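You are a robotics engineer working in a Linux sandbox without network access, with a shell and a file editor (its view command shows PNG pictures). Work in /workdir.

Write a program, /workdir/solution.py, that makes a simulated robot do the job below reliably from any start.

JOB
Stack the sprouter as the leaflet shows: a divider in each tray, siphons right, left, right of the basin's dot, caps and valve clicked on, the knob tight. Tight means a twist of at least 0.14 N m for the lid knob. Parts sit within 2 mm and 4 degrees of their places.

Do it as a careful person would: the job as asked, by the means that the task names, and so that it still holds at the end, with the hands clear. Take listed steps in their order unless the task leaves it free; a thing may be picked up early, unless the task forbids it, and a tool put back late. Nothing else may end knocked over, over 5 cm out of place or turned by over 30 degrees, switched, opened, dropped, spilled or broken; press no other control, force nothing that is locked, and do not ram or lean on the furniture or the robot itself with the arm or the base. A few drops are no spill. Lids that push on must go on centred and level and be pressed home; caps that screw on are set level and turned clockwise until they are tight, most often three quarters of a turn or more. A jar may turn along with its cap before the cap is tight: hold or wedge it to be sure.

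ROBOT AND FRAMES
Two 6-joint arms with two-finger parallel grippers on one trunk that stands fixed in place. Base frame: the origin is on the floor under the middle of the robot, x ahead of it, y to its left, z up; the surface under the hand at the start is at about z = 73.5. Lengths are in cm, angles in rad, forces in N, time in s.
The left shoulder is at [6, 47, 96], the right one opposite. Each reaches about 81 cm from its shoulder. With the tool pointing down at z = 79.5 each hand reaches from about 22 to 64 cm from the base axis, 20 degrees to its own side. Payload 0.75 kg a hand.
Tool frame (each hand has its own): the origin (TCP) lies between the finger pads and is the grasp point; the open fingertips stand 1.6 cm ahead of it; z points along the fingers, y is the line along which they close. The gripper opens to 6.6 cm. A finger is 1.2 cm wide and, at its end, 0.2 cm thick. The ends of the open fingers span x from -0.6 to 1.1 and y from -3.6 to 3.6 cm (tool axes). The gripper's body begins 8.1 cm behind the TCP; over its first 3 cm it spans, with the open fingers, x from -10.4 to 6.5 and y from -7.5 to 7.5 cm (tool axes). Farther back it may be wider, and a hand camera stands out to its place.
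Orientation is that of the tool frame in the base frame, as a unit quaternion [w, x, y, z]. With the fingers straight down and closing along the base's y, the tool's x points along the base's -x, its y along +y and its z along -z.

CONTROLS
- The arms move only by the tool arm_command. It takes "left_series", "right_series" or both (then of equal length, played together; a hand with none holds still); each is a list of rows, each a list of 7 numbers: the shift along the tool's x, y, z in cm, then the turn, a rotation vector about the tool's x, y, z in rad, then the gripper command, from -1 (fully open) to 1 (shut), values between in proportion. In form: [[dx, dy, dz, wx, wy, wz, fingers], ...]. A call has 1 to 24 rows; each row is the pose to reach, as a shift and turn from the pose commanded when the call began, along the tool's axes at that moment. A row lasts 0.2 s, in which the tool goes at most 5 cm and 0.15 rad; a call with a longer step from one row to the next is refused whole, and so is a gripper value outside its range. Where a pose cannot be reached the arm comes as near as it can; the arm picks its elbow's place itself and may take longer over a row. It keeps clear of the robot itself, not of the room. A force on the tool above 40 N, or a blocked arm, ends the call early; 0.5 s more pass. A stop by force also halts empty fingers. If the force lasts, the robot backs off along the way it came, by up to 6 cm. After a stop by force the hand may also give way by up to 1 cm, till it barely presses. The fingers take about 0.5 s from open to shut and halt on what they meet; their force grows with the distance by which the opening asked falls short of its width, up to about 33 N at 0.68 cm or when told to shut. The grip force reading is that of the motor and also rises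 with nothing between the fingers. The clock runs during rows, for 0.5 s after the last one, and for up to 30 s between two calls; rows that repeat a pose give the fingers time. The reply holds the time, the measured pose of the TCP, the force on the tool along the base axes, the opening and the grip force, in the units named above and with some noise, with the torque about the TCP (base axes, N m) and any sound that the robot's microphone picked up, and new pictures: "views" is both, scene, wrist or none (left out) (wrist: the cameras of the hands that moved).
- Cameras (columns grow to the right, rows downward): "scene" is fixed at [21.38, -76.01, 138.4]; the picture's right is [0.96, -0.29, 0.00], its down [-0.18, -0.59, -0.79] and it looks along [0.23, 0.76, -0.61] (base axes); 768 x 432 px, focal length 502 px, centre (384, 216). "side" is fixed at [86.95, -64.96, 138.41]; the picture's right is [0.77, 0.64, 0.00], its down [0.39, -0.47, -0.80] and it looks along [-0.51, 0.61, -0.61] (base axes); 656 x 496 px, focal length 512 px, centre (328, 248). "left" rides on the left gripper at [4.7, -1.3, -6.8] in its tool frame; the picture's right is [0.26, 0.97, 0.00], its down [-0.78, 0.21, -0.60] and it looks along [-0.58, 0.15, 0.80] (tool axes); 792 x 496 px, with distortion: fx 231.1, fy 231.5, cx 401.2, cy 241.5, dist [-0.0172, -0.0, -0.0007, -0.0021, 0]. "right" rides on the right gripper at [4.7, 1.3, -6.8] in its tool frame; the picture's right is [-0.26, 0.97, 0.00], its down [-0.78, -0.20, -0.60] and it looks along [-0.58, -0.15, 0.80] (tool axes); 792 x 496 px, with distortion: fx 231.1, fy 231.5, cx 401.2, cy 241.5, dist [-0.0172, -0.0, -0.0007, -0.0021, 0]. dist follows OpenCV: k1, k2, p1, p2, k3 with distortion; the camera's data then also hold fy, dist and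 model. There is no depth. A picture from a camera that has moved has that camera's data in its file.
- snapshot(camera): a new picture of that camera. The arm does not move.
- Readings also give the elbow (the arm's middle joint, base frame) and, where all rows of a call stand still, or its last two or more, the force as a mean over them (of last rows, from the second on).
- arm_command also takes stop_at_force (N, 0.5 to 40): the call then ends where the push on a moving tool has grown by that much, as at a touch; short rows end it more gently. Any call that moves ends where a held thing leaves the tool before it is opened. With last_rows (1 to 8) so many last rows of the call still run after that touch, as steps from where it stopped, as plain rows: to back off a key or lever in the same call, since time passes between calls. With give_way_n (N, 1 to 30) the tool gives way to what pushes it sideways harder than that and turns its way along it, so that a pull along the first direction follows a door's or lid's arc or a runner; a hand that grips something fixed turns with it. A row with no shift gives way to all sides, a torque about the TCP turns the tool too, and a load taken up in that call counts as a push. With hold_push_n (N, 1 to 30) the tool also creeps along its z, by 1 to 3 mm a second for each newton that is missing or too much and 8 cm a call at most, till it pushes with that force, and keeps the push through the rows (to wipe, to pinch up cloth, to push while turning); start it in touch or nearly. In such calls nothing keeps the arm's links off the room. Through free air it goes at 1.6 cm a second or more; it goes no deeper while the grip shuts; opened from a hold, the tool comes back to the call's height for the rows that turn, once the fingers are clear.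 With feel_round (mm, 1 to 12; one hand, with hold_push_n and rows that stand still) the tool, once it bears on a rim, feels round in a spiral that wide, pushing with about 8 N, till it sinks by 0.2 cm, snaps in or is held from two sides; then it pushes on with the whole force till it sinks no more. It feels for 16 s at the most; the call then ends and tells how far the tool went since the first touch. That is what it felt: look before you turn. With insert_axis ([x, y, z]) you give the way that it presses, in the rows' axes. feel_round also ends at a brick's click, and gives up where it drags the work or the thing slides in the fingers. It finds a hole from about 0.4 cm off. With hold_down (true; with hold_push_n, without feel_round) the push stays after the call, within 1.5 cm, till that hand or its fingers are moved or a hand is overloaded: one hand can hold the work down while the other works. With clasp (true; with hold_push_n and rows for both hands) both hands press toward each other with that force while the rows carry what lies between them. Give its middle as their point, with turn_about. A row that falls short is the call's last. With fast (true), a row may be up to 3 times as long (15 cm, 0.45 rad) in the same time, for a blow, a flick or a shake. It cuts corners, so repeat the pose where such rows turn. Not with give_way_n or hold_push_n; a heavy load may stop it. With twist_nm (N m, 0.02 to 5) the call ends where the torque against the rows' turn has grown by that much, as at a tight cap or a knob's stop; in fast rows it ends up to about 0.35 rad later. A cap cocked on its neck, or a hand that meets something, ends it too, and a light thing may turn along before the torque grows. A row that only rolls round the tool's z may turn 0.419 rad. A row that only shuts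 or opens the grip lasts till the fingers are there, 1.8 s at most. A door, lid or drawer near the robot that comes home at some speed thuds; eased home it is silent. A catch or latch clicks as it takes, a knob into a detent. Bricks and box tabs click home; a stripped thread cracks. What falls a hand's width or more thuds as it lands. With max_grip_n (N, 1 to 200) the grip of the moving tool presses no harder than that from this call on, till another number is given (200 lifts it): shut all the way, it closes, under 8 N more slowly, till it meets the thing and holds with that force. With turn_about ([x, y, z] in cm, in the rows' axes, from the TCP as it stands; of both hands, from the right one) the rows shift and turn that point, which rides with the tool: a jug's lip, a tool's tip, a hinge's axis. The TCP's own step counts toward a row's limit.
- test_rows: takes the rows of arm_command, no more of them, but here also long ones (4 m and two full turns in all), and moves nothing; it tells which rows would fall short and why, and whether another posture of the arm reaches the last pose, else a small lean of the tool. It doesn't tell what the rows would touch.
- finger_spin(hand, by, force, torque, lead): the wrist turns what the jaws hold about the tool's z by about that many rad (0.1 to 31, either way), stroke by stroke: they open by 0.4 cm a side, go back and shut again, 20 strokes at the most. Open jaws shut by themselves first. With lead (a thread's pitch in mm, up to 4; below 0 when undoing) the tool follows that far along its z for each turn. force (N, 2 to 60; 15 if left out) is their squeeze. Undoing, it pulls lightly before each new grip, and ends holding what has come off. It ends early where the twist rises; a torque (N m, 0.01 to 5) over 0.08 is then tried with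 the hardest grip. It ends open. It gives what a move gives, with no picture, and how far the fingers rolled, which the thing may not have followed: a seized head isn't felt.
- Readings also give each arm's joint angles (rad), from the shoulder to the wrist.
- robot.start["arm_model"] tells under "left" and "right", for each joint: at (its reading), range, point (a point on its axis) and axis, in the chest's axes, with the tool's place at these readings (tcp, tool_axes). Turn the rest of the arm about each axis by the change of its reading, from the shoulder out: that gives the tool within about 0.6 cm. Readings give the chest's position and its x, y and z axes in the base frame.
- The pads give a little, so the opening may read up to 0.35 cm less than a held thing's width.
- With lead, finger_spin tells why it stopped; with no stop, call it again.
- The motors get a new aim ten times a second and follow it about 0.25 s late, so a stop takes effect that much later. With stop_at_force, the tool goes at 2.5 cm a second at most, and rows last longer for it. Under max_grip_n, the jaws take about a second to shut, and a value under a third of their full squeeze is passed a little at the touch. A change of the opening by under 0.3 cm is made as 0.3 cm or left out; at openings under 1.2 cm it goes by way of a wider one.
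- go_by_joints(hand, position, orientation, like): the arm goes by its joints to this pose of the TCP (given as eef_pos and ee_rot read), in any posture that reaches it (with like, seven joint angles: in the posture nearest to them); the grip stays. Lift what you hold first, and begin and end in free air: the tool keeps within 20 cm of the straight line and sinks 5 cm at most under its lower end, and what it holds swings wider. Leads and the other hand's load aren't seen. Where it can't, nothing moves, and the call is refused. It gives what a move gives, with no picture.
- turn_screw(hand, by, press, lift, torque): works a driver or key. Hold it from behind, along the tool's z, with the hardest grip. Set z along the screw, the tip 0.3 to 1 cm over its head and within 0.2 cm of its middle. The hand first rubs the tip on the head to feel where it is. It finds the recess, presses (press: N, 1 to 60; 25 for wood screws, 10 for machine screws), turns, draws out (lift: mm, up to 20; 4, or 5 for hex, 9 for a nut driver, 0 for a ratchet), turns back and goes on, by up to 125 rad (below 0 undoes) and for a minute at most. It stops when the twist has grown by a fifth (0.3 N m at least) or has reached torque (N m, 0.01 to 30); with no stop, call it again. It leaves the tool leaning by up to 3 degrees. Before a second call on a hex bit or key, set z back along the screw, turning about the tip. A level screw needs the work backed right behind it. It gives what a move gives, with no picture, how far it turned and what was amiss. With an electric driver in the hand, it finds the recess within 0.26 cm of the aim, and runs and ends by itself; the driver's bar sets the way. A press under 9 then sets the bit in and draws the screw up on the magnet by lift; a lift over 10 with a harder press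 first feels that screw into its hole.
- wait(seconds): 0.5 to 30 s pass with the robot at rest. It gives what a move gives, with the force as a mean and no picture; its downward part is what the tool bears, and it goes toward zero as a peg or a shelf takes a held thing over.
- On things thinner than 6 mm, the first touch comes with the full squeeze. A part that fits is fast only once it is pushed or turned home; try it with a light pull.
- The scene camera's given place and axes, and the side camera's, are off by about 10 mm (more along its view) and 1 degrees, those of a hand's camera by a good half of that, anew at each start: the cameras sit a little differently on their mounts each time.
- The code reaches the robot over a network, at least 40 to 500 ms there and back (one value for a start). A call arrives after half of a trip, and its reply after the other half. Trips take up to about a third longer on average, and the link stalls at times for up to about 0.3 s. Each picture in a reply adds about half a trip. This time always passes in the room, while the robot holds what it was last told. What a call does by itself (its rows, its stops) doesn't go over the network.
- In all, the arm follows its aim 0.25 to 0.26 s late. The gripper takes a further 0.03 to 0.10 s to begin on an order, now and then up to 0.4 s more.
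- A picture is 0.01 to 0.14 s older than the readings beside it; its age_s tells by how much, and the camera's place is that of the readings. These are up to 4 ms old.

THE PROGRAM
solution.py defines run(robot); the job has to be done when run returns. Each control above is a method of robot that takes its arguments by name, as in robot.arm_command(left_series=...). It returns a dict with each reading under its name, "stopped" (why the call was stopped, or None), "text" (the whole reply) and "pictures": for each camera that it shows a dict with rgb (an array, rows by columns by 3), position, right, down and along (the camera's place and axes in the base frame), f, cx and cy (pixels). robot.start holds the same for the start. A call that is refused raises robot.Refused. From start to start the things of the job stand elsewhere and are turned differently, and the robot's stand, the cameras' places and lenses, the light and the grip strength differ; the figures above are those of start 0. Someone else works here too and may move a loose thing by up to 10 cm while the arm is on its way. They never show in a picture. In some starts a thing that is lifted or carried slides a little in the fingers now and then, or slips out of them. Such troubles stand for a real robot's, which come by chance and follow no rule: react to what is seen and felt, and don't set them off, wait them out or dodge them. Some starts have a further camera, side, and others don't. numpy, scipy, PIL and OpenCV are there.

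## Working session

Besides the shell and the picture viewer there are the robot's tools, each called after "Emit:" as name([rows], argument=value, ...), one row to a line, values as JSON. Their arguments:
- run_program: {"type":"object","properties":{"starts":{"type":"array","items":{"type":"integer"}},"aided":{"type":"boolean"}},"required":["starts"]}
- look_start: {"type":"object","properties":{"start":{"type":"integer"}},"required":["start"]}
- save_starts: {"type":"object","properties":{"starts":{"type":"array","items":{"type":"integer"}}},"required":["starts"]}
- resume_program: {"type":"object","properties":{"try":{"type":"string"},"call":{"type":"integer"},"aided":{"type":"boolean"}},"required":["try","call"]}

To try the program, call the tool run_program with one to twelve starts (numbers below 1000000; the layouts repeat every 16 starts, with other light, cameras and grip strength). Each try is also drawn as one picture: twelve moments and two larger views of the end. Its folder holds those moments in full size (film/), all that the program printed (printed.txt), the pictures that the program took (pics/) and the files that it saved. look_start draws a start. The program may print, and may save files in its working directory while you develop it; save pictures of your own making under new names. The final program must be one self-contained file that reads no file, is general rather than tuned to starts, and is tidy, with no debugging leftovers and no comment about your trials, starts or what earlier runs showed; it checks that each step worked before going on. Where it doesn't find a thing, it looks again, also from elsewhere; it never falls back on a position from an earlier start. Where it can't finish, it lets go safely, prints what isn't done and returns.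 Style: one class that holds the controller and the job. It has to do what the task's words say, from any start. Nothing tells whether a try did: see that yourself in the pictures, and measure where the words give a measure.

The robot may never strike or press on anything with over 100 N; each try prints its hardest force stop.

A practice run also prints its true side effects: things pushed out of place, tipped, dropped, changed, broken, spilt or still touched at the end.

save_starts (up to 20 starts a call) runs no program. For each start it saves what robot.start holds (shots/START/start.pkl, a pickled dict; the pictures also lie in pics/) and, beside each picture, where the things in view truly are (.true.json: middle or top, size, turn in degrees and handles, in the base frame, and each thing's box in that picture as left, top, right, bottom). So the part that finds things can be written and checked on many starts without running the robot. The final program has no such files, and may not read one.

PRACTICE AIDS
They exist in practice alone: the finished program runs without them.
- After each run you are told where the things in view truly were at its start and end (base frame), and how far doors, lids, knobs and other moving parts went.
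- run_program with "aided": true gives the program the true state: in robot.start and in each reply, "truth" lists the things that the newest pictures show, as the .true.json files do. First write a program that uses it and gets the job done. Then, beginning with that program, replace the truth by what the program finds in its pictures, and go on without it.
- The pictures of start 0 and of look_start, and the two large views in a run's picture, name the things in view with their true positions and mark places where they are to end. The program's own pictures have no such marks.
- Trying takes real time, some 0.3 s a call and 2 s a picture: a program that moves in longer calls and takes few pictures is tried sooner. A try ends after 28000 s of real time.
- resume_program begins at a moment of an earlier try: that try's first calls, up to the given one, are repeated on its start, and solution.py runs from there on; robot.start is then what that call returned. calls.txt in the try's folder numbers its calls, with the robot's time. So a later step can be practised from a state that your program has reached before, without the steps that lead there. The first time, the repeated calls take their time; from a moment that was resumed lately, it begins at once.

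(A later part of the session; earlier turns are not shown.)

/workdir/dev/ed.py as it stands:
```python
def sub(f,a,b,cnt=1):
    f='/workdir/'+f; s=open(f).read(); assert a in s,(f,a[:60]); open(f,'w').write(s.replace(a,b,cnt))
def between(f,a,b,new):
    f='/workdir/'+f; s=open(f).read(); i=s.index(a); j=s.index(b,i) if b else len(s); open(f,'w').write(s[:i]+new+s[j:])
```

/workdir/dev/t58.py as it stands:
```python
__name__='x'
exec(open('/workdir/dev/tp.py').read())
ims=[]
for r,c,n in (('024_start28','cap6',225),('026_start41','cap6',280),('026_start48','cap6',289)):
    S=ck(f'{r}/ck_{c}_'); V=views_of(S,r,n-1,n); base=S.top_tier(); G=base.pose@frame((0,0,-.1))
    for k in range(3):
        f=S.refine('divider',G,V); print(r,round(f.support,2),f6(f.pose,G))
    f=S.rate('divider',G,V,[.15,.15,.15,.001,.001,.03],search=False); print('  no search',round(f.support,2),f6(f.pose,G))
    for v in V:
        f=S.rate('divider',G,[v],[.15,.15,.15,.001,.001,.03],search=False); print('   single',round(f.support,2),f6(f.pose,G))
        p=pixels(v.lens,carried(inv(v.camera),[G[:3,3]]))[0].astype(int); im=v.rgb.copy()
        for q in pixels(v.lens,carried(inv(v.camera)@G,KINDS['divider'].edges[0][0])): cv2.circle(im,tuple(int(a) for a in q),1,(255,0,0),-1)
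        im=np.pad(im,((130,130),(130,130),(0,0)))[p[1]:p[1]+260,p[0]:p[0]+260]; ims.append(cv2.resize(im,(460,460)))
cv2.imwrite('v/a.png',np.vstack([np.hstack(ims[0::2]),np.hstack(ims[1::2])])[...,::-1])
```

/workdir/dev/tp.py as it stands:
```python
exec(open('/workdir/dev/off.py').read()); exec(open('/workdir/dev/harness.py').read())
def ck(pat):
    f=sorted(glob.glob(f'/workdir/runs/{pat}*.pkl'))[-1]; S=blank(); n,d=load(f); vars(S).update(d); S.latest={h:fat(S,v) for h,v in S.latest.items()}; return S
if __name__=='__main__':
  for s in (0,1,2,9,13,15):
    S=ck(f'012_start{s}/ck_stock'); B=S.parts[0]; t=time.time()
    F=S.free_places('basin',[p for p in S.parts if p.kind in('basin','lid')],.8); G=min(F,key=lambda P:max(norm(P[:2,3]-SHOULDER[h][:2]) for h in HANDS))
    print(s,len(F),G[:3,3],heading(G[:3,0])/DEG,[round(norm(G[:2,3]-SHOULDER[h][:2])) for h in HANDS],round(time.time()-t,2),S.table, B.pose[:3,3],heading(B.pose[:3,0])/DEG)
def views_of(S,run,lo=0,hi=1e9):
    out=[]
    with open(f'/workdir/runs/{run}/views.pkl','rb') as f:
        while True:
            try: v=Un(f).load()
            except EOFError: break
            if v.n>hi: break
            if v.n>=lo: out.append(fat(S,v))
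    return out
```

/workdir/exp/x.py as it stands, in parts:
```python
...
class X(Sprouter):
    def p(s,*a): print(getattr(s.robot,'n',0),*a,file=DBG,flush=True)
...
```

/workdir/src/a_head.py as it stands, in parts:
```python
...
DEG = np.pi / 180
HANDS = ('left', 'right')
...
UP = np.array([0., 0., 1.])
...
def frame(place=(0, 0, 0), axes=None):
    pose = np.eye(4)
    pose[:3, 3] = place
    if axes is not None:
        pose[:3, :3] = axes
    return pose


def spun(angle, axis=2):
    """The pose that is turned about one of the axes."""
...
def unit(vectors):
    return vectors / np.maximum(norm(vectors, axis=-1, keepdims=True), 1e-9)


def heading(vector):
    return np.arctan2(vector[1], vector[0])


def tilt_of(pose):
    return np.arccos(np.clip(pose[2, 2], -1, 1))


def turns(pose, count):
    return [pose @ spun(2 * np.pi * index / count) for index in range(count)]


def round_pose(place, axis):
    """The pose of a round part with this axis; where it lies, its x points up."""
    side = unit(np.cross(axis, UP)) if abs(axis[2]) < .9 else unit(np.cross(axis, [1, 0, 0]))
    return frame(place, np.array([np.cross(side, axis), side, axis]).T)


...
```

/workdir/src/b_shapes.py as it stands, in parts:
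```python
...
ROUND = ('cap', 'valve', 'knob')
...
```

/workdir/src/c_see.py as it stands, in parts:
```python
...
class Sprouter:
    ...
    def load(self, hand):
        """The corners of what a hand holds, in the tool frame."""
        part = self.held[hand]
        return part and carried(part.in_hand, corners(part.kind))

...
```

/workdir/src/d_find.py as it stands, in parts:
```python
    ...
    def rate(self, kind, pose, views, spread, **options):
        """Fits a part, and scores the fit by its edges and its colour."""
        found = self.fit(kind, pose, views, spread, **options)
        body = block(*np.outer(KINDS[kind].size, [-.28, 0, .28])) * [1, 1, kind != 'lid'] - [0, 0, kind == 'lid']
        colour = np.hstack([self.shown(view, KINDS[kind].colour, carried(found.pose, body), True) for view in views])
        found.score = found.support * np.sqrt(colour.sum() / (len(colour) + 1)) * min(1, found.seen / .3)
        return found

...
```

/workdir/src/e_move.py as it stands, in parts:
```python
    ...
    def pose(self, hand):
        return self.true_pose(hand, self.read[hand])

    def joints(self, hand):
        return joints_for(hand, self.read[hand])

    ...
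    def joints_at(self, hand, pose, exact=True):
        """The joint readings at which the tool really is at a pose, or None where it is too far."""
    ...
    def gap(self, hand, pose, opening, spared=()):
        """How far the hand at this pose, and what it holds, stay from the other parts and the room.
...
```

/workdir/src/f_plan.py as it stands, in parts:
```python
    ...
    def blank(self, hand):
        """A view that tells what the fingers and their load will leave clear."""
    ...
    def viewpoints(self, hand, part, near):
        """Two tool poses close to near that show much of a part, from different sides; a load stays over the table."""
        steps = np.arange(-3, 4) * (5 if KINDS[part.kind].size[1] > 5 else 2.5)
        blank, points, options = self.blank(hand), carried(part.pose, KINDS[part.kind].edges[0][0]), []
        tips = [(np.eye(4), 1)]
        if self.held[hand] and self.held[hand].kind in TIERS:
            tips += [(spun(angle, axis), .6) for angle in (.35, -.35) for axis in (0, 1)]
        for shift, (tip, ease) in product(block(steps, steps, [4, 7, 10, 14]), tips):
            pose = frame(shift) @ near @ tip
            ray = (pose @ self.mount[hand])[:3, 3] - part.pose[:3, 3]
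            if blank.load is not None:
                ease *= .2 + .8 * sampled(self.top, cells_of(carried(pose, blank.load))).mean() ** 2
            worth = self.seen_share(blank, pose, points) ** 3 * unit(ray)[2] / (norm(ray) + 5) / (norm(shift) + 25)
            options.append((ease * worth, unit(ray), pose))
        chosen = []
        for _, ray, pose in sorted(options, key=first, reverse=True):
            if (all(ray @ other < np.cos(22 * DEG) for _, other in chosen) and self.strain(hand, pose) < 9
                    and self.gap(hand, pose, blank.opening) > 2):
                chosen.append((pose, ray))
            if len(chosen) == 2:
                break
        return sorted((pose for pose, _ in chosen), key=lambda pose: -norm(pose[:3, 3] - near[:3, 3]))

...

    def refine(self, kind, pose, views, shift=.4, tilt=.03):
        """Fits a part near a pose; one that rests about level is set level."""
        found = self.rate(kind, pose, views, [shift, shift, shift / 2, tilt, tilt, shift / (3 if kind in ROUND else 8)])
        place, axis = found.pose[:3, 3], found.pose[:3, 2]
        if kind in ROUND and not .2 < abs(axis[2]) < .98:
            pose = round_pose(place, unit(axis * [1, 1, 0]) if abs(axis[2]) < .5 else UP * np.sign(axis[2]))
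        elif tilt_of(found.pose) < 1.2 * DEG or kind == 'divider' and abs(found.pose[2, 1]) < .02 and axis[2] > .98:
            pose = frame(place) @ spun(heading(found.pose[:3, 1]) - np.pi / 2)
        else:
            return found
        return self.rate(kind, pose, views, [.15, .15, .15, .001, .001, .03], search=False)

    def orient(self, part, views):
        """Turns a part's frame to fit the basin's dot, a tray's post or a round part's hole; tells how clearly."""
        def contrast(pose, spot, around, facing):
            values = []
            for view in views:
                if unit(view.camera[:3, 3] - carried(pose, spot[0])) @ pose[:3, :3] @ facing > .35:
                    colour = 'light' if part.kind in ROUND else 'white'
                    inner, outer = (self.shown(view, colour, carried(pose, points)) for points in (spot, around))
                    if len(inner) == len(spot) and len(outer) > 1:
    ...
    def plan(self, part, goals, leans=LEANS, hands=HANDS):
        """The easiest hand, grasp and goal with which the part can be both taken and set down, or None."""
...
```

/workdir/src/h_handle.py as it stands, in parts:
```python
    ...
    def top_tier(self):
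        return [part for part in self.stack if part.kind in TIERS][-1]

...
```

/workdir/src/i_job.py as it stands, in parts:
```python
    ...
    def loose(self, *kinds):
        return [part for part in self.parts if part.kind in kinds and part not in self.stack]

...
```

View /workdir/v/a.png

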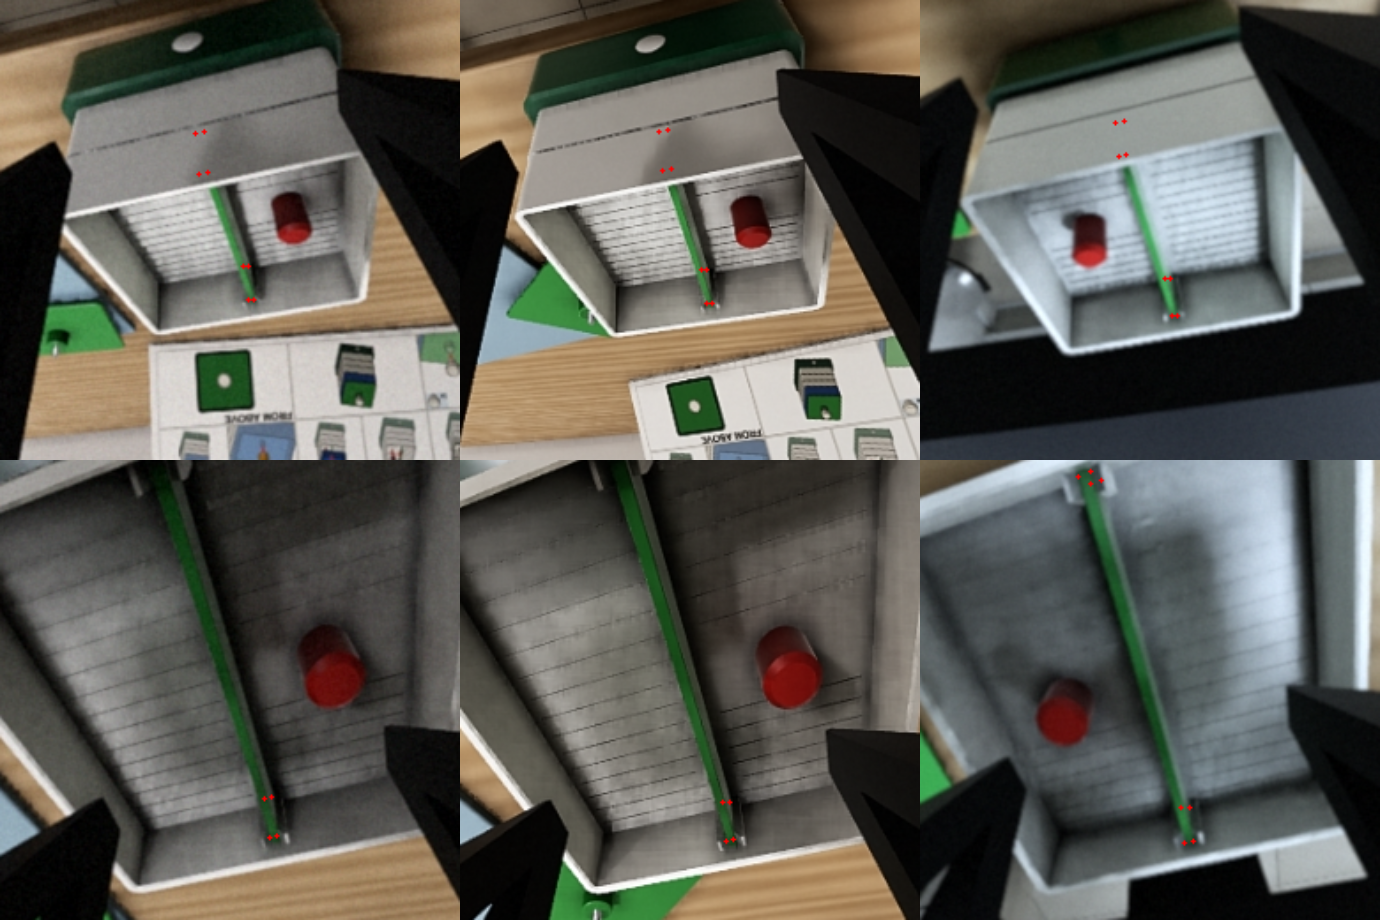

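```bash
cd /workdir; export OMP_NUM_THREADS=1 OPENBLAS_NUM_THREADS=1; python3 - <<'E'
exec(open('dev/ed.py').read())
between('src/f_plan.py','    def refine(self','    def orient','''    def refine(self, kind, pose, views, shift=.4, tilt=.03):
        """Fits a part near a pose; one that rests about level is set level. The pose itself is tried as well."""
        found = self.rate(kind, pose, views, [shift, shift, shift / 2, tilt, tilt, shift / (3 if kind in ROUND else 8)])
        place, axis, close = found.pose[:3, 3], found.pose[:3, 2], [.15, .15, .15, .001, .001, .03]
        if kind in ROUND and not .2 < abs(axis[2]) < .98:
            level = round_pose(place, unit(axis * [1, 1, 0]) if abs(axis[2]) < .5 else UP * np.sign(axis[2]))
            found = self.rate(kind, level, views, close, search=False)
        elif tilt_of(found.pose) < 1.2 * DEG or kind == 'divider' and abs(found.pose[2, 1]) < .02 and axis[2] > .98:
            level = frame(place) @ spun(heading(found.pose[:3, 1]) - np.pi / 2)
            found = self.rate(kind, level, views, close, search=False)
        unmoved = self.rate(kind, pose, views, close, search=False)
        return unmoved if unmoved.score > 1.25 * found.score else found

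''')
sub('src/f_plan.py','''            if blank.load is not None:
''','''            if part.kind == 'divider':
                ease *= min(1, .2 + 3 * abs(unit(ray) @ part.pose[:3, 0]))
            if blank.load is not None:
''')
E
sed -i 's/^cv2.imwrite.*//' dev/t58.py; python3 dev/t58.py | grep start; dev/x.sh e11
```

```text
024_start28 0.48 0.3 0.7 0.6 0 0 -0.6
024_start28 0.49 -0.2 0.7 0.3 0 0 -0.6
024_start28 0.49 -0.2 0.7 0.3 0 0 -0.6
026_start41 0.56 -0.1 0 1 0 0 0
026_start41 0.56 -0.1 0 1 0 0 0
026_start41 0.59 2.8 0.1 0.9 -0.4 1.2 -0.2
026_start48 0.45 -1.1 0.6 -1.4 0 0 -0.1
026_start48 0.45 -1.1 0.6 -1.4 0 0 -0.1
026_start48 0.45 -1.1 0.6 -1.4 0 0 -0.1
1831 solution.py
```

Emit:
run_program(starts=[40,33,34,35,48,42,36,37,39,44,49,54], aided=true)

```text
start 40: the program ran to its end; ended at 1359 s after 534 calls; force stops 0; side effects: none; picture: runs/027_start40/film.png
truly, at the start (base frame, cm): sprouter basin middle [52.5, 8.9, 75.5], turned -92.0 degrees; seed tray middle [45.1, 31.4, 76.3], turned -77.0 degrees; tray divider middle [55.4, -22.4, 75.6], turned -86.0 degrees; seed tray middle [41.8, 45.6, 76.3], turned -77.0 degrees; tray divider middle [55.6, -25.8, 75.6], turned -86.0 degrees; seed tray middle [59.7, 34.9, 76.3], turned -77.0 degrees; tray divider middle [55.8, -29.3, 75.6], turned -86.0 degrees; water tank middle [58.4, 54.6, 76.8], turned 153.0 degrees; sprouter lid middle [59.4, -7.0, 76.1], turned 110.0 degrees; siphon cap middle [43.8, -6.8, 75.3], turned 5.0 degrees; siphon cap middle [43.8, -14.6, 75.5], turned -86.0 degrees; siphon cap middle [44.1, -19.6, 75.5], turned -86.0 degrees; drip valve middle [33.4, -15.8, 75.5], turned -151.0 degrees; lid knob middle [38.6, -19.4, 75.9], turned -112.0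 degrees; sprouter parts board middle [48.6, -19.3, 74.4], turned -86.0 degrees; sprouter parts board middle [50.8, 40.3, 74.0], turned -77.0 degrees
truly, at the end (base frame, cm): sprouter basin middle [35.9, 2.1, 75.5], turned -89.0 degrees; seed tray middle [36.0, 2.2, 78.8], turned -89.0 degrees; tray divider middle [36.0, 2.2, 78.7], turned -89.0 degrees; seed tray middle [36.0, 2.2, 85.0], turned -89.0 degrees; tray divider middle [36.0, 2.2, 81.8], turned -89.0 degrees; seed tray middle [36.0, 2.2, 81.9], turned 91.0 degrees; tray divider middle [36.1, 2.2, 84.9], turned -89.0 degrees; water tank middle [36.1, 2.2, 88.6], turned 91.0 degrees; sprouter lid middle [36.1, 2.2, 92.0], turned -180.0 degrees; siphon cap middle [36.1, -0.6, 84.8], turned 129.0 degrees; siphon cap middle [36.0, -0.6, 78.6], turned -55.0 degrees; siphon cap middle [36.0, 5.0, 81.7], turned -55.0 degrees; drip valve middle [36.1, 2.2, 88.3], turned -47.0 degrees; lid knob middle [36.1, 2.2, 94.1], turned 76.0 degrees; sprouter parts board middle [50.8, 40.3, 74.0], turned -77.0 degrees; sprouter parts board middle [48.6, -19.3, 74.4], turned -86.0 degrees

start 33: the program ran to its end; ended at 910 s after 359 calls; force stops 0; side effects: none; picture: runs/027_start33/film.png
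truly, at the start (base frame, cm): sprouter basin middle [49.0, 14.9, 75.5], turned -78.0 degrees; seed tray middle [40.3, 35.4, 76.3], turned -86.0 degrees; tray divider middle [50.6, -20.5, 75.6], turned -92.0 degrees; seed tray middle [38.4, 51.4, 76.3], turned 87.0 degrees; tray divider middle [50.5, -24.0, 75.6], turned -92.0 degrees; seed tray middle [55.2, 36.5, 76.3], turned -86.0 degrees; tray divider middle [50.4, -27.5, 75.6], turned -92.0 degrees; water tank middle [56.2, 58.9, 76.6], turned 123.0 degrees; sprouter lid middle [49.7, -9.7, 76.1], turned -72.0 degrees; siphon cap middle [40.0, -6.7, 75.5], turned -92.0 degrees; siphon cap middle [39.8, -11.7, 75.5], turned -92.0 degrees; siphon cap middle [39.7, -16.7, 75.5], turned -92.0 degrees; drip valve middle [32.1, -11.7, 75.5], turned 146.0 degrees; lid knob middle [34.2, -17.0, 75.9], turned -3.0 degrees; sprouter parts board middle [44.2, -16.8, 74.4], turned -92.0 degrees; sprouter parts board middle [47.2, 43.2, 74.0], turned -86.0 degrees
truly, at the end (base frame, cm): sprouter basin middle [32.9, 5.2, 75.5], turned -89.0 degrees; seed tray middle [32.8, 5.2, 78.8], turned -89.0 degrees; tray divider middle [32.8, 5.3, 78.7], turned -89.0 degrees; seed tray middle [32.9, 5.3, 85.0], turned -89.0 degrees; tray divider middle [32.9, 5.3, 81.8], turned -89.0 degrees; seed tray middle [32.8, 5.3, 81.9], turned 91.0 degrees; tray divider middle [32.9, 5.3, 84.9], turned -89.0 degrees; water tank middle [32.9, 5.3, 88.6], turned 91.0 degrees; sprouter lid middle [32.9, 5.4, 92.0], turned 1.0 degrees; siphon cap middle [32.9, 2.4, 78.6], turned -90.0 degrees; siphon cap middle [32.8, 8.1, 81.7], turned -91.0 degrees; siphon cap middle [32.9, 2.5, 84.8], turned -153.0 degrees; drip valve middle [32.9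, 5.3, 88.3], turned -138.0 degrees; lid knob middle [34.2, -17.0, 75.9], turned -3.0 degrees; sprouter parts board middle [47.2, 43.2, 74.0], turned -86.0 degrees; sprouter parts board middle [44.2, -16.9, 74.4], turned -92.0 degrees
Mishap: no clear way
Mishap: no clear way
Mishap: no clear way
Mishap: no clear way
Mishap: no clear way
Mishap: no clear way
Mishap: no clear way
Mishap: no clear way
Mishap: no clear way
Mishap: no clear way
Mishap: no clear way
Mishap: no clear way

start 34: the program ran to its end; ended at 1202 s after 520 calls; force stops 0; side effects: none; picture: runs/027_start34/film.png
truly, at the start (base frame, cm): sprouter basin middle [51.8, -0.3, 75.5], turned -100.0 degrees; seed tray middle [42.7, 23.2, 76.3], turned -87.0 degrees; tray divider middle [56.0, -36.4, 75.6], turned -91.0 degrees; seed tray middle [38.4, 45.6, 76.1], turned 48.0 degrees; tray divider middle [56.0, -39.9, 75.6], turned -91.0 degrees; seed tray middle [57.6, 24.1, 76.3], turned -87.0 degrees; tray divider middle [55.9, -43.4, 75.6], turned -91.0 degrees; water tank middle [56.8, 38.6, 76.8], turned -87.0 degrees; sprouter lid middle [56.1, -16.1, 75.8], turned 179.0 degrees; siphon cap middle [45.2, -22.8, 75.5], turned -91.0 degrees; siphon cap middle [45.2, -27.8, 75.5], turned -91.0 degrees; siphon cap middle [45.1, -32.8, 75.5], turned -91.0 degrees; drip valve middle [31.1, -29.3, 74.5], turned -159.0 degrees; lid knob middle [35.3, -39.8, 75.9], turned 40.0 degrees; sprouter parts board middle [49.6, -32.8, 74.4], turned -91.0 degrees
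truly, at the end (base frame, cm): sprouter basin middle [38.3, -3.8, 75.5], turned -93.0 degrees; seed tray middle [38.4, -3.7, 78.8], turned -93.0 degrees; tray divider middle [38.4, -3.7, 78.7], turned 87.0 degrees; seed tray middle [38.4, -3.7, 85.0], turned -93.0 degrees; tray divider middle [38.4, -3.7, 81.8], turned -93.0 degrees; seed tray middle [38.4, -3.7, 81.9], turned 87.0 degrees; tray divider middle [38.4, -3.7, 84.9], turned 87.0 degrees; water tank middle [38.4, -3.7, 88.6], turned 86.0 degrees; sprouter lid middle [38.4, -3.7, 92.0], turned 176.0 degrees; siphon cap middle [38.2, -6.5, 78.6], turned -4.0 degrees; siphon cap middle [38.5, -0.9, 81.7], turned 57.0 degrees; siphon cap middle [38.3, -6.5, 84.8], turned 26.0 degrees; drip valve middle [38.4, -3.7, 88.3], turned -150.0 degrees; lid knob middle [38.4, -3.7, 94.1], turned 156.0 degrees; sprouter parts board middle [49.6, -32.8, 74.4], turned -91.0 degrees; sprouter parts board middle [49.7, 30.9, 74.0], turned -87.0 degrees

start 35: the program ran to its end; ended at 1384 s after 572 calls; force stops 0; side effects: none; picture: runs/027_start35/film.png
truly, at the start (base frame, cm): sprouter basin middle [48.7, -5.6, 75.5], turned -106.0 degrees; seed tray middle [41.6, 18.9, 76.3], turned -81.0 degrees; tray divider middle [53.4, -36.9, 75.6], turned -85.0 degrees; seed tray middle [38.9, 34.7, 76.3], turned 93.0 degrees; tray divider middle [53.7, -40.4, 75.6], turned -85.0 degrees; seed tray middle [56.4, 21.2, 76.3], turned -81.0 degrees; tray divider middle [54.0, -43.9, 75.6], turned -85.0 degrees; water tank middle [54.7, 43.5, 76.6], turned -113.0 degrees; sprouter lid middle [57.9, -28.3, 76.1], turned -83.0 degrees; siphon cap middle [41.2, -24.4, 75.5], turned -85.0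 degrees; siphon cap middle [41.7, -29.4, 75.5], turned -85.0 degrees; siphon cap middle [39.5, -33.9, 75.3], turned -139.0 degrees; drip valve middle [31.2, -29.8, 75.5], turned -154.0 degrees; lid knob middle [35.9, -42.6, 75.9], turned -66.0 degrees; sprouter parts board middle [46.6, -34.0, 74.4], turned -85.0 degrees; sprouter parts board middle [47.9, 27.3, 74.0], turned -81.0 degrees
truly, at the end (base frame, cm): sprouter basin middle [32.5, -2.1, 75.5], turned -93.0 degrees; seed tray middle [32.5, -2.1, 78.8], turned -93.0 degrees; tray divider middle [32.6, -2.0, 78.7], turned 87.0 degrees; seed tray middle [32.5, -2.1, 85.0], turned -94.0 degrees; tray divider middle [32.5, -2.0, 81.8], turned -93.0 degrees; seed tray middle [32.5, -2.1, 81.9], turned 87.0 degrees; tray divider middle [32.5, -2.0, 84.9], turned 86.0 degrees; water tank middle [32.5, -2.1, 88.6], turned 86.0 degrees; sprouter lid middle [32.5, -2.1, 92.0], turned -4.0 degrees; siphon cap middle [32.4, -4.9, 78.6], turned -86.0 degrees; siphon cap middle [32.3, -4.9, 84.8], turned -76.0 degrees; siphon cap middle [32.7, 0.7, 81.7], turned 149.0 degrees; drip valve middle [32.5, -2.1, 88.3], turned 132.0 degrees; lid knob middle [32.5, -2.1, 94.1], turned -130.0 degrees; sprouter parts board middle [46.6, -34.0, 74.4], turned -85.0 degrees; sprouter parts board middle [47.9, 27.3, 74.0], turned -81.0 degrees
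Mishap: the cap is not where it was
Mishap: the divider does not sit in its place
Mishap: the divider does not sit in its place

start 48: the program ran to its end; ended at 1336 s after 555 calls; force stops 0; side effects: none; picture: runs/027_start48/film.png
truly, at the start (base frame, cm): sprouter basin middle [49.9, 3.4, 75.5], turned -93.0 degrees; seed tray middle [35.9, 29.8, 76.3], turned -94.0 degrees; tray divider middle [51.9, -33.8, 75.6], turned -94.0 degrees; seed tray middle [35.8, 51.3, 76.2], turned 57.0 degrees; tray divider middle [51.7, -37.3, 75.6], turned -94.0 degrees; seed tray middle [50.8, 28.7, 76.3], turned -94.0 degrees; tray divider middle [51.4, -40.8, 75.6], turned -94.0 degrees; water tank middle [52.0, 43.2, 76.8], turned -94.0 degrees; sprouter lid middle [34.9, 0.1, 75.1], turned 86.0 degrees; siphon cap middle [39.6, -21.3, 75.3], turned 9.0 degrees; siphon cap middle [41.6, -24.6, 75.5], turned -94.0 degrees; siphon cap middle [41.2, -29.5, 75.5], turned -94.0 degrees; drip valve middle [29.5, -20.7, 74.5], turned 15.0 degrees; lid knob middle [35.3, -27.6, 75.9], turned 51.0 degrees; sprouter parts board middle [45.7, -29.9, 74.4], turned -94.0 degrees
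truly, at the end (base frame, cm): sprouter basin middle [32.9, -2.2, 75.5], turned -89.0 degrees; seed tray middle [32.9, -2.2, 78.8], turned -89.0 degrees; tray divider middle [32.9, -2.1, 78.7], turned 91.0 degrees; seed tray middle [33.0, -2.1, 85.0], turned -90.0 degrees; tray divider middle [33.0, -2.1, 81.8], turned 91.0 degrees; seed tray middle [32.9, -2.1, 81.9], turned 91.0 degrees; tray divider middle [33.0, -2.1, 84.9], turned 90.0 degrees; water tank middle [33.0, -2.1, 88.6], turned -179.0 degrees; sprouter lid middle [33.0, -2.1, 92.0], turned -180.0 degrees; siphon cap middle [33.0, -5.0, 78.6], turned 108.0 degrees; siphon cap middle [32.9, 0.7, 81.7], turned 27.0 degrees; siphon cap middle [33.0, -4.9, 84.8], turned -129.0 degrees; drip valve middle [33.0, -2.1, 88.3], turned 148.0 degrees; lid knob middle [33.0, -2.1, 94.1], turned 177.0 degrees; sprouter parts board middle [43.9, 36.5, 74.0], turned -94.0 degrees; sprouter parts board middle [45.7, -29.9, 74.4], turned -94.0 degrees

start 42: the program ran to its end; ended at 1243 s after 548 calls; force stops 0; side effects: none; picture: runs/027_start42/film.png
truly, at the start (base frame, cm): sprouter basin middle [48.5, -0.9, 75.5], turned -117.0 degrees; seed tray middle [39.3, 18.7, 76.3], turned -81.0 degrees; tray divider middle [50.0, -36.7, 75.6], turned -92.0 degrees; seed tray middle [39.1, 38.5, 76.3], turned -84.0 degrees; tray divider middle [49.9, -40.2, 75.6], turned -92.0 degrees; seed tray middle [54.1, 21.0, 76.3], turned -81.0 degrees; tray divider middle [49.8, -43.7, 75.6], turned -92.0 degrees; water tank middle [54.7, 37.3, 76.8], turned 124.0 degrees; sprouter lid middle [48.2, -26.6, 76.1], turned -174.0 degrees; siphon cap middle [38.4, -20.5, 75.3], turned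 42.0 degrees; siphon cap middle [38.3, -28.3, 75.3], turned -96.0 degrees; siphon cap middle [39.1, -32.9, 75.5], turned -92.0 degrees; drip valve middle [34.4, -20.9, 75.5], turned -44.0 degrees; lid knob middle [29.6, -34.2, 75.9], turned 85.0 degrees; sprouter parts board middle [43.6, -33.1, 74.4], turned -92.0 degrees; sprouter parts board middle [45.5, 27.1, 74.0], turned -81.0 degrees
truly, at the end (base frame, cm): sprouter basin middle [33.3, -1.9, 75.5], turned -92.0 degrees; seed tray middle [33.3, -1.9, 78.8], turned -93.0 degrees; tray divider middle [33.3, -1.9, 78.7], turned 87.0 degrees; seed tray middle [33.4, -1.9, 85.0], turned -93.0 degrees; tray divider middle [33.3, -1.9, 81.8], turned 87.0 degrees; seed tray middle [33.3, -1.9, 81.9], turned 87.0 degrees; tray divider middle [33.3, -1.9, 84.9], turned 87.0 degrees; water tank middle [33.4, -1.9, 88.6], turned 86.0 degrees; sprouter lid middle [33.4, -1.8, 92.0], turned 176.0 degrees; siphon cap middle [33.2, -4.7, 78.6], turned 40.0 degrees; siphon cap middle [33.2, -4.7, 84.8], turned 23.0 degrees; siphon cap middle [33.5, 0.9, 81.7], turned -125.0 degrees; drip valve middle [33.4, -1.9, 88.3], turned 134.0 degrees; lid knob middle [33.4, -1.8, 94.1], turned -72.0 degrees; sprouter parts board middle [43.6, -33.0, 74.4], turned -92.0 degrees; sprouter parts board middle [45.5, 27.1, 74.0], turned -81.0 degrees

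start 36: the program ran to its end; ended at 1244 s after 486 calls; force stops 0; side effects: none; picture: runs/027_start36/film.png
truly, at the start (base frame, cm): sprouter basin middle [46.1, 2.2, 75.5], turned -79.0 degrees; seed tray middle [40.3, 25.3, 76.3], turned -86.0 degrees; tray divider middle [52.0, -30.5, 75.6], turned -94.0 degrees; seed tray middle [34.9, 47.2, 76.1], turned 5.0 degrees; tray divider middle [51.8, -33.9, 75.6], turned -94.0 degrees; seed tray middle [55.2, 26.3, 76.3], turned -86.0 degrees; tray divider middle [51.5, -37.4, 75.6], turned -94.0 degrees; water tank middle [55.3, 44.5, 76.8], turned 30.0 degrees; sprouter lid middle [50.4, -21.3, 76.1], turned -178.0 degrees; siphon cap middle [42.1, -16.2, 75.5], turned -94.0 degrees; siphon cap middle [41.7, -21.2, 75.5], turned -94.0 degrees; siphon cap middle [41.3, -26.1, 75.5], turned -94.0 degrees; drip valve middle [37.7, -13.2, 75.5], turned -173.0 degrees; lid knob middle [37.0, -25.6, 75.9], turned 166.0 degrees; sprouter parts board middle [45.8, -26.5, 74.4], turned -94.0 degrees
truly, at the end (base frame, cm): sprouter basin middle [33.0, -1.9, 75.5], turned -89.0 degrees; seed tray middle [33.0, -1.8, 78.8], turned -89.0 degrees; tray divider middle [33.1, -1.8, 78.7], turned -89.0 degrees; seed tray middle [33.1, -1.8, 85.0], turned -89.0 degrees; tray divider middle [33.1, -1.8, 81.8], turned -89.0 degrees; seed tray middle [33.1, -1.8, 81.9], turned 91.0 degrees; tray divider middle [33.1, -1.8, 84.9], turned 91.0 degrees; water tank middle [33.1, -1.8, 88.6], turned -90.0 degrees; sprouter lid middle [33.1, -1.8, 92.0], turned 180.0 degrees; siphon cap middle [33.1, -4.6, 78.6], turned -122.0 degrees; siphon cap middle [33.0, 1.0, 81.7], turned 55.0 degrees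; siphon cap middle [33.1, -4.6, 84.8], turned -125.0 degrees; drip valve middle [33.1, -1.8, 88.3], turned -5.0 degrees; lid knob middle [33.1, -1.8, 94.1], turned -41.0 degrees; sprouter parts board middle [47.3, 33.1, 74.0], turned -86.0 degrees; sprouter parts board middle [45.8, -26.5, 74.4], turned -94.0 degrees

start 37: the program ran to its end; ended at 1203 s after 520 calls; force stops 0; side effects: none; picture: runs/027_start37/film.png
truly, at the start (base frame, cm): sprouter basin middle [47.7, -7.5, 75.5], turned -89.0 degrees; seed tray middle [36.9, 19.9, 76.3], turned -94.0 degrees; tray divider middle [52.6, -40.0, 75.6], turned -87.0 degrees; seed tray middle [36.5, 42.9, 76.1], turned -17.0 degrees; tray divider middle [52.8, -43.5, 75.6], turned -87.0 degrees; seed tray middle [51.9, 18.8, 76.3], turned -94.0 degrees; tray divider middle [53.0, -47.0, 75.6], turned -87.0 degrees; water tank middle [56.8, 38.6, 76.8], turned -77.0 degrees; sprouter lid middle [51.9, -23.4, 76.1], turned -148.0 degrees; siphon cap middle [37.0, -26.2, 75.3], turned -145.0 degrees; siphon cap middle [40.1, -30.9, 75.3], turned 11.0 degrees; siphon cap middle [41.5, -37.0, 75.5], turned -87.0 degrees; drip valve middle [35.1, -29.8, 75.9], turned -87.0 degrees; lid knob middle [34.0, -43.8, 75.9], turned 47.0 degrees; sprouter parts board middle [46.0, -36.8, 74.4], turned -87.0 degrees; sprouter parts board middle [45.0, 26.6, 74.0], turned -94.0 degrees
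truly, at the end (base frame, cm): sprouter basin middle [32.7, -2.4, 75.5], turned -92.0 degrees; seed tray middle [32.7, -2.4, 78.8], turned -92.0 degrees; tray divider middle [32.8, -2.4, 78.7], turned 88.0 degrees; seed tray middle [32.7, -2.3, 85.0], turned -92.0 degrees; tray divider middle [32.8, -2.3, 81.8], turned -92.0 degrees; seed tray middle [32.7, -2.4, 81.9], turned 88.0 degrees; tray divider middle [32.8, -2.3, 84.9], turned 88.0 degrees; water tank middle [32.7, -2.3, 88.6], turned -92.0 degrees; sprouter lid middle [32.7, -2.3, 92.0], turned -93.0 degrees; siphon cap middle [32.6, -5.1, 84.8], turned -29.0 degrees; siphon cap middle [32.6, -5.2, 78.6], turned 67.0 degrees; siphon cap middle [32.8, 0.4, 81.7], turned -88.0 degrees; drip valve middle [32.7, -2.3, 88.3], turned -60.0 degrees; lid knob middle [32.7, -2.3, 94.1], turned 50.0 degrees; sprouter parts board middle [46.0, -36.8, 74.4], turned -87.0 degrees; sprouter parts board middle [45.0, 26.6, 74.0], turned -94.0 degrees
Mishap: the tray is not where it was

start 39: the program ran to its end; ended at 1178 s after 543 calls; force stops 0; side effects: none; picture: runs/027_start39/film.png
truly, at the start (base frame, cm): sprouter basin middle [47.4, -1.1, 75.5], turned -90.0 degrees; seed tray middle [37.7, 24.4, 76.3], turned -94.0 degrees; tray divider middle [52.5, -35.5, 75.6], turned -90.0 degrees; seed tray middle [35.7, 47.3, 76.1], turned 156.0 degrees; tray divider middle [52.5, -39.0, 75.6], turned -90.0 degrees; seed tray middle [52.7, 23.4, 76.3], turned -94.0 degrees; tray divider middle [52.5, -42.5, 75.6], turned -90.0 degrees; water tank middle [56.2, 45.1, 76.7], turned 141.0 degrees; sprouter lid middle [55.5, -17.1, 76.0], turned 135.0 degrees; siphon cap middle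 [41.5, -22.0, 75.5], turned -90.0 degrees; siphon cap middle [41.5, -27.0, 75.5], turned -90.0 degrees; siphon cap middle [42.0, -35.2, 75.3], turned 13.0 degrees; drip valve middle [32.6, -22.2, 75.5], turned -138.0 degrees; lid knob middle [32.9, -34.2, 75.9], turned -81.0 degrees; sprouter parts board middle [46.0, -32.0, 74.4], turned -90.0 degrees; sprouter parts board middle [45.7, 31.2, 74.0], turned -94.0 degrees
truly, at the end (base frame, cm): sprouter basin middle [33.1, -2.5, 75.5], turned -93.0 degrees; seed tray middle [33.1, -2.5, 78.8], turned -93.0 degrees; tray divider middle [33.1, -2.4, 78.7], turned 87.0 degrees; seed tray middle [33.2, -2.4, 85.0], turned -94.0 degrees; tray divider middle [33.2, -2.4, 81.8], turned -94.0 degrees; seed tray middle [33.1, -2.4, 81.9], turned 86.0 degrees; tray divider middle [33.2, -2.4, 84.9], turned -94.0 degrees; water tank middle [33.2, -2.4, 88.6], turned 176.0 degrees; sprouter lid middle [33.2, -2.4, 92.0], turned 175.0 degrees; siphon cap middle [32.9, -5.2, 78.6], turned -93.0 degrees; siphon cap middle [33.3, 0.4, 81.7], turned -93.0 degrees; siphon cap middle [33.0, -5.2, 84.8], turned -38.0 degrees; drip valve middle [33.2, -2.4, 88.3], turned 16.0 degrees; lid knob middle [33.2, -2.4, 94.1], turned -85.0 degrees; sprouter parts board middle [45.7, 31.2, 74.0], turned -94.0 degrees; sprouter parts board middle [46.0, -32.0, 74.4], turned -90.0 degrees
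Mishap: the tank is not where it was

start 44: the program ran to its end; ended at 1167 s after 506 calls; force stops 0; side effects: none; picture: runs/027_start44/film.png
truly, at the start (base frame, cm): sprouter basin middle [48.5, 2.2, 75.5], turned -86.0 degrees; seed tray middle [40.1, 25.9, 76.3], turned -88.0 degrees; tray divider middle [52.3, -33.0, 75.6], turned -87.0 degrees; seed tray middle [39.3, 44.2, 76.3], turned 126.0 degrees; tray divider middle [52.5, -36.5, 75.6], turned -87.0 degrees; seed tray middle [55.1, 26.5, 76.3], turned -88.0 degrees; tray divider middle [52.7, -40.0, 75.6], turned -87.0 degrees; water tank middle [62.9, 42.0, 76.7], turned 163.0 degrees; sprouter lid middle [55.2, -22.4, 76.1], turned 82.0 degrees; siphon cap middle [40.5, -20.2, 75.5], turned -87.0 degrees; siphon cap middle [40.8, -25.2, 75.5], turned -87.0 degrees; siphon cap middle [41.1, -30.2, 75.5], turned -87.0 degrees; drip valve middle [27.4, -25.3, 74.5], turned -180.0 degrees; lid knob middle [38.1, -37.8, 75.9], turned 59.0 degrees; sprouter parts board middle [45.6, -29.9, 74.4], turned -87.0 degrees; sprouter parts board middle [47.3, 33.5, 74.0], turned -88.0 degrees
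truly, at the end (base frame, cm): sprouter basin middle [33.3, -1.7, 75.5], turned -88.0 degrees; seed tray middle [33.3, -1.7, 78.8], turned -88.0 degrees; tray divider middle [33.3, -1.6, 78.7], turned 92.0 degrees; seed tray middle [33.3, -1.6, 85.0], turned -89.0 degrees; tray divider middle [33.4, -1.6, 81.8], turned -89.0 degrees; seed tray middle [33.3, -1.6, 81.9], turned 91.0 degrees; tray divider middle [33.4, -1.6, 84.9], turned 91.0 degrees; water tank middle [33.4, -1.5, 88.6], turned 91.0 degrees; sprouter lid middle [33.4, -1.5, 92.0], turned 91.0 degrees; siphon cap middle [33.4, -4.5, 78.6], turned 35.0 degrees; siphon cap middle [33.3, 1.2, 81.7], turned 36.0 degrees; siphon cap middle [33.4, -4.4, 84.8], turned 65.0 degrees; drip valve middle [33.4, -1.5, 88.3], turned -33.0 degrees; lid knob middle [33.4, -1.5, 94.1], turned 172.0 degrees; sprouter parts board middle [47.3, 33.5, 74.0], turned -88.0 degrees; sprouter parts board middle [45.6, -29.9, 74.4], turned -87.0 degrees

start 49: the program ran to its end; ended at 1190 s after 480 calls; force stops 0; side effects: none; picture: runs/027_start49/film.png
truly, at the start (base frame, cm): sprouter basin middle [49.0, 14.9, 75.5], turned -78.0 degrees; seed tray middle [40.3, 35.4, 76.3], turned -86.0 degrees; tray divider middle [50.6, -20.5, 75.6], turned -92.0 degrees; seed tray middle [38.4, 51.4, 76.3], turned 87.0 degrees; tray divider middle [50.5, -24.0, 75.6], turned -92.0 degrees; seed tray middle [55.2, 36.5, 76.3], turned -86.0 degrees; tray divider middle [50.4, -27.5, 75.6], turned -92.0 degrees; water tank middle [56.2, 58.9, 76.6], turned 123.0 degrees; sprouter lid middle [49.7, -9.7, 76.1], turned -72.0 degrees; siphon cap middle [40.0, -6.7, 75.5], turned -92.0 degrees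; siphon cap middle [39.8, -11.7, 75.5], turned -92.0 degrees; siphon cap middle [39.7, -16.7, 75.5], turned -92.0 degrees; drip valve middle [32.1, -11.7, 75.5], turned 146.0 degrees; lid knob middle [34.2, -17.0, 75.9], turned -3.0 degrees; sprouter parts board middle [44.2, -16.8, 74.4], turned -92.0 degrees; sprouter parts board middle [47.2, 43.2, 74.0], turned -86.0 degrees
truly, at the end (base frame, cm): sprouter basin middle [32.7, 4.9, 75.5], turned -88.0 degrees; seed tray middle [32.7, 4.9, 78.8], turned -89.0 degrees; tray divider middle [32.7, 5.0, 78.7], turned -89.0 degrees; seed tray middle [32.7, 5.0, 85.0], turned -89.0 degrees; tray divider middle [32.7, 5.0, 81.8], turned -89.0 degrees; seed tray middle [32.7, 5.0, 81.9], turned 91.0 degrees; tray divider middle [32.6, 5.0, 84.9], turned 91.0 degrees; water tank middle [32.7, 5.0, 88.6], turned 1.0 degrees; sprouter lid middle [32.7, 5.0, 92.0], turned -90.0 degrees; siphon cap middle [32.7, 2.1, 78.6], turned -90.0 degrees; siphon cap middle [32.6, 7.8, 81.7], turned 179.0 degrees; siphon cap middle [32.7, 2.2, 84.8], turned 179.0 degrees; drip valve middle [32.7, 5.0, 88.3], turned -94.0 degrees; lid knob middle [32.7, 5.0, 94.1], turned -120.0 degrees; sprouter parts board middle [47.2, 43.2, 74.0], turned -86.0 degrees; sprouter parts board middle [44.2, -16.8, 74.4], turned -92.0 degrees

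start 54: the program ran to its end; ended at 1235 s after 544 calls; force stops 0; side effects: none; picture: runs/027_start54/film.png
truly, at the start (base frame, cm): sprouter basin middle [50.7, -0.7, 75.5], turned -105.0 degrees; seed tray middle [42.2, 22.6, 76.3], turned -91.0 degrees; tray divider middle [58.0, -38.2, 75.6], turned -90.0 degrees; seed tray middle [41.7, 39.9, 76.3], turned -55.0 degrees; tray divider middle [58.0, -41.7, 75.6], turned -90.0 degrees; seed tray middle [57.2, 22.4, 76.3], turned -91.0 degrees; tray divider middle [58.0, -45.2, 75.6], turned -90.0 degrees; water tank middle [61.9, 43.6, 76.7], turned 90.0 degrees; sprouter lid middle [59.7, -22.7, 76.1], turned -137.0 degrees; siphon cap middle [47.0, -24.7, 75.5], turned -90.0 degrees; siphon cap middle [44.0, -28.5, 75.3], turned 99.0 degrees; siphon cap middle [47.0, -34.7, 75.5], turned -90.0 degrees; drip valve middle [34.4, -31.5, 74.5], turned 173.0 degrees; lid knob middle [41.5, -33.9, 75.9], turned 83.0 degrees; sprouter parts board middle [51.5, -34.7, 74.4], turned -90.0 degrees
truly, at the end (base frame, cm): sprouter basin middle [36.7, -3.0, 75.5], turned -89.0 degrees; seed tray middle [36.7, -3.0, 78.8], turned -89.0 degrees; tray divider middle [36.8, -2.9, 78.7], turned 91.0 degrees; seed tray middle [36.7, -3.0, 85.0], turned -90.0 degrees; tray divider middle [36.8, -3.0, 81.8], turned -89.0 degrees; seed tray middle [36.7, -3.0, 81.9], turned 90.0 degrees; tray divider middle [36.8, -3.0, 84.9], turned -90.0 degrees; water tank middle [36.7, -3.0, 88.6], turned 0.0 degrees; sprouter lid middle [36.7, -3.0, 92.0], turned 0.0 degrees; siphon cap middle [36.7, -5.8, 78.6], turned -90.0 degrees; siphon cap middle [36.7, -0.2, 81.7], turned 78.0 degrees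; siphon cap middle [36.7, -5.8, 84.8], turned -91.0 degrees; drip valve middle [36.7, -3.0, 88.3], turned -97.0 degrees; lid knob middle [36.7, -3.0, 94.1], turned 81.0 degrees; sprouter parts board middle [51.5, -34.7, 74.4], turned -90.0 degrees; sprouter parts board middle [49.8, 29.8, 74.0], turned -91.0 degrees
Mishap: the tray does not sit in its place
```

```bash
cd /workdir; export OMP_NUM_THREADS=1 OPENBLAS_NUM_THREADS=1; grep -B5 -m1 "MISHAP" runs/027_start33/dbg.txt | cut -c1-150; echo; grep -B3 -A3 "MISHAP" runs/027_start35/dbg.txt | cut -c1-170; echo;  grep -B5 -A3 "MISHAP" runs/027_start54/dbg.txt | cut -c1-170; cat > /tmp/t.py <<'E'
__name__='x'
exec(open('/workdir/dev/tp.py').read())
S=ck('027_start33/ck_lid13')
for h in HANDS: print(h,S.pose(h)[:3,3],S.joints(h),S.gap(h,S.pose(h),6.6))
k=S.loose('knob')[0]; p=S.plan(k,turns(S.top_tier().pose@frame((0,0,2.5)),12)); print(p.hand,p.cost)
for v in S.viewpoints(p.hand,k,p.start@p.grasp.pose): print(v[:3,3],S.joints_at(p.hand,v),S.gap(p.hand,v,6.6))
L=load('runs/027_start33/log.pkl')[0]
for n,k,a,o in L[-6:]: print(n,k,o['left_eef_pos'],o['right_eef_pos'],o['right_grip_width'],o['left_grip_width'])
E
python3 /tmp/t.py
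```

```text
346   est-true [ 0.9 -0.1 -0.4] base [32.9, 5.3, 88.6] 91.0 0
346   hover -1.1 0.9 19.1 1.5 -0.5 0.2
351   in True 0.4 0.4 -1.3 -0.1 -0.1 0.2 F [-0.2, -1.3, 8.3]
356   fit lid/2 0.71 seen 1.8: 0.1 0.7 -1.2 0 0 0.2
356   SEAT lid 0.1 0.7 -1.2 0 0 0.2 [0.  0.1 3.4] -90.0 0
356 MISHAP Mishap('no clear way')

203   orient tray 0.83 turned 0
203   SEAT tray 0.2 -0.4 0.5 0 0 -0.3 [ 0.  -0.1  3.1] 179.0 0
207   fit cap/2 0.01 seen 2.0: -1.4 2.9 0.4 0.5
207 MISHAP Mishap('the cap is not where it was')
210   fit cap/3 0.01 seen 3.0: 5.7 -0.6 -0.5 0.5
210   orient cap 0.44 turned 5
210 SEARCH cap True [ 36.8 -32.8  75.5] [-0.02 -0.01  1.  ] [([32.4, -4.9, 78.6], 0), ([35.9, -33.0, 75.5], 0), ([37.5, -31.7, 75.5], 0)]
--
326   fit divider/2 0.57 seen 2.0: 2.1 -0.8 2.3 1 -2.9 -2
326   fit tray/2 0.55 seen 1.6: 0 0.4 0 0 0 -0.3
326   SEAT divider 2 -1.2 2.4 1 -2.9 -1.7 [ 0.   0.  -0.1] 180.0 0
326 MISHAP Mishap('the divider does not sit in its place')
329   fit divider/2 0.60 seen 1.9: 0.2 1.6 -3.8 -1 2.9 1.6
329 GRAB divider right [33.8 -2.  84.9] lean 12 to [33.6 -2.  85. ]
332   fit divider/1 0.74 seen 0.5: 0.2 -0.4 0.8 0 0 0.1
--
350   fit divider/2 0.57 seen 2.0: -0.2 -1.4 2.9 1.2 -2.5 -1.7
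350   fit tray/2 0.57 seen 1.6: -2 0.1 0.1 0 0 -0.2
350   SEAT divider 1.8 -1.4 2.8 1.1 -2.6 -1.5 [ 0.   0.  -0.1] 180.0 0
350 MISHAP Mishap('the divider does not sit in its place')
353   fit divider/2 0.66 seen 1.9: 0.7 2 -3.9 -1.2 2.6 1.6
353 GRAB divider right [33.7 -1.9 84.9] lean 12 to [33.4 -1.9 85. ]
356   fit divider/1 0.76 seen 0.5: 0 -0.6 0.4 0 0 -0.1

202   hover 1.4 -1.9 18.6 -1.1 -0.7 -0.2
203   in True -1.3 1.2 0.5 0.2 0.5 -0.1 F [-6.7, 8.2, 7.7]
208   fit tray/2 0.63 seen 1.9: -0.9 0 0.5 1 -1.8 -0.1
208   orient tray 0.65 turned 0
208   SEAT tray -0.9 0 0.5 1 -1.8 -0.1 [0.  0.  3.1] 179.0 0
208 MISHAP Mishap('the tray does not sit in its place')
213   fit tray/2 0.69 seen 1.8: 0.1 -0.1 0.3 0 0 0.1
213   orient tray 1.6 turned 0
213 GRAB tray right [37.4 -3.5 81.9] lean 0 to [37.5 -3.5 81.8]
left [ 27.78  44.95 101.98] [-0.09 -0.46  2.15 -0.04  1.46 -0.15] 4.4
right [32.89  4.7  96.93] [1.08 0.79 0.67 0.03 1.51 2.59] 2.667029679549946
right 1.0528996096546828
[ 34.7  -11.49  81.4 ] [ 0.89  0.69  1.4  -0.01  1.26  0.29] 2.0794631272658997
[ 37.2  -16.49  81.4 ] [ 0.79  0.63  1.5  -0.04  1.21  0.19] 2.9570231852325333
354 arm_command [27.45, 44.33, 102.0] [32.8, 5.35, 97.8] 3.27 6.6
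355 arm_command [27.45, 44.33, 102.0] [37.82, 0.25, 103.65] 6.57 6.6
356 arm_command [27.45, 44.33, 102.0] [32.89, 5.15, 96.6] 6.57 6.6
357 arm_command [27.7, 44.42, 102.0] [32.86, 5.17, 96.52] 6.57 6.6
358 arm_command [27.75, 44.39, 102.09] [29.66, -44.91, 102.24] 6.57 6.6
359 arm_command [27.77, 44.39, 102.11] [28.48, -45.77, 101.76] 6.57 6.6
```

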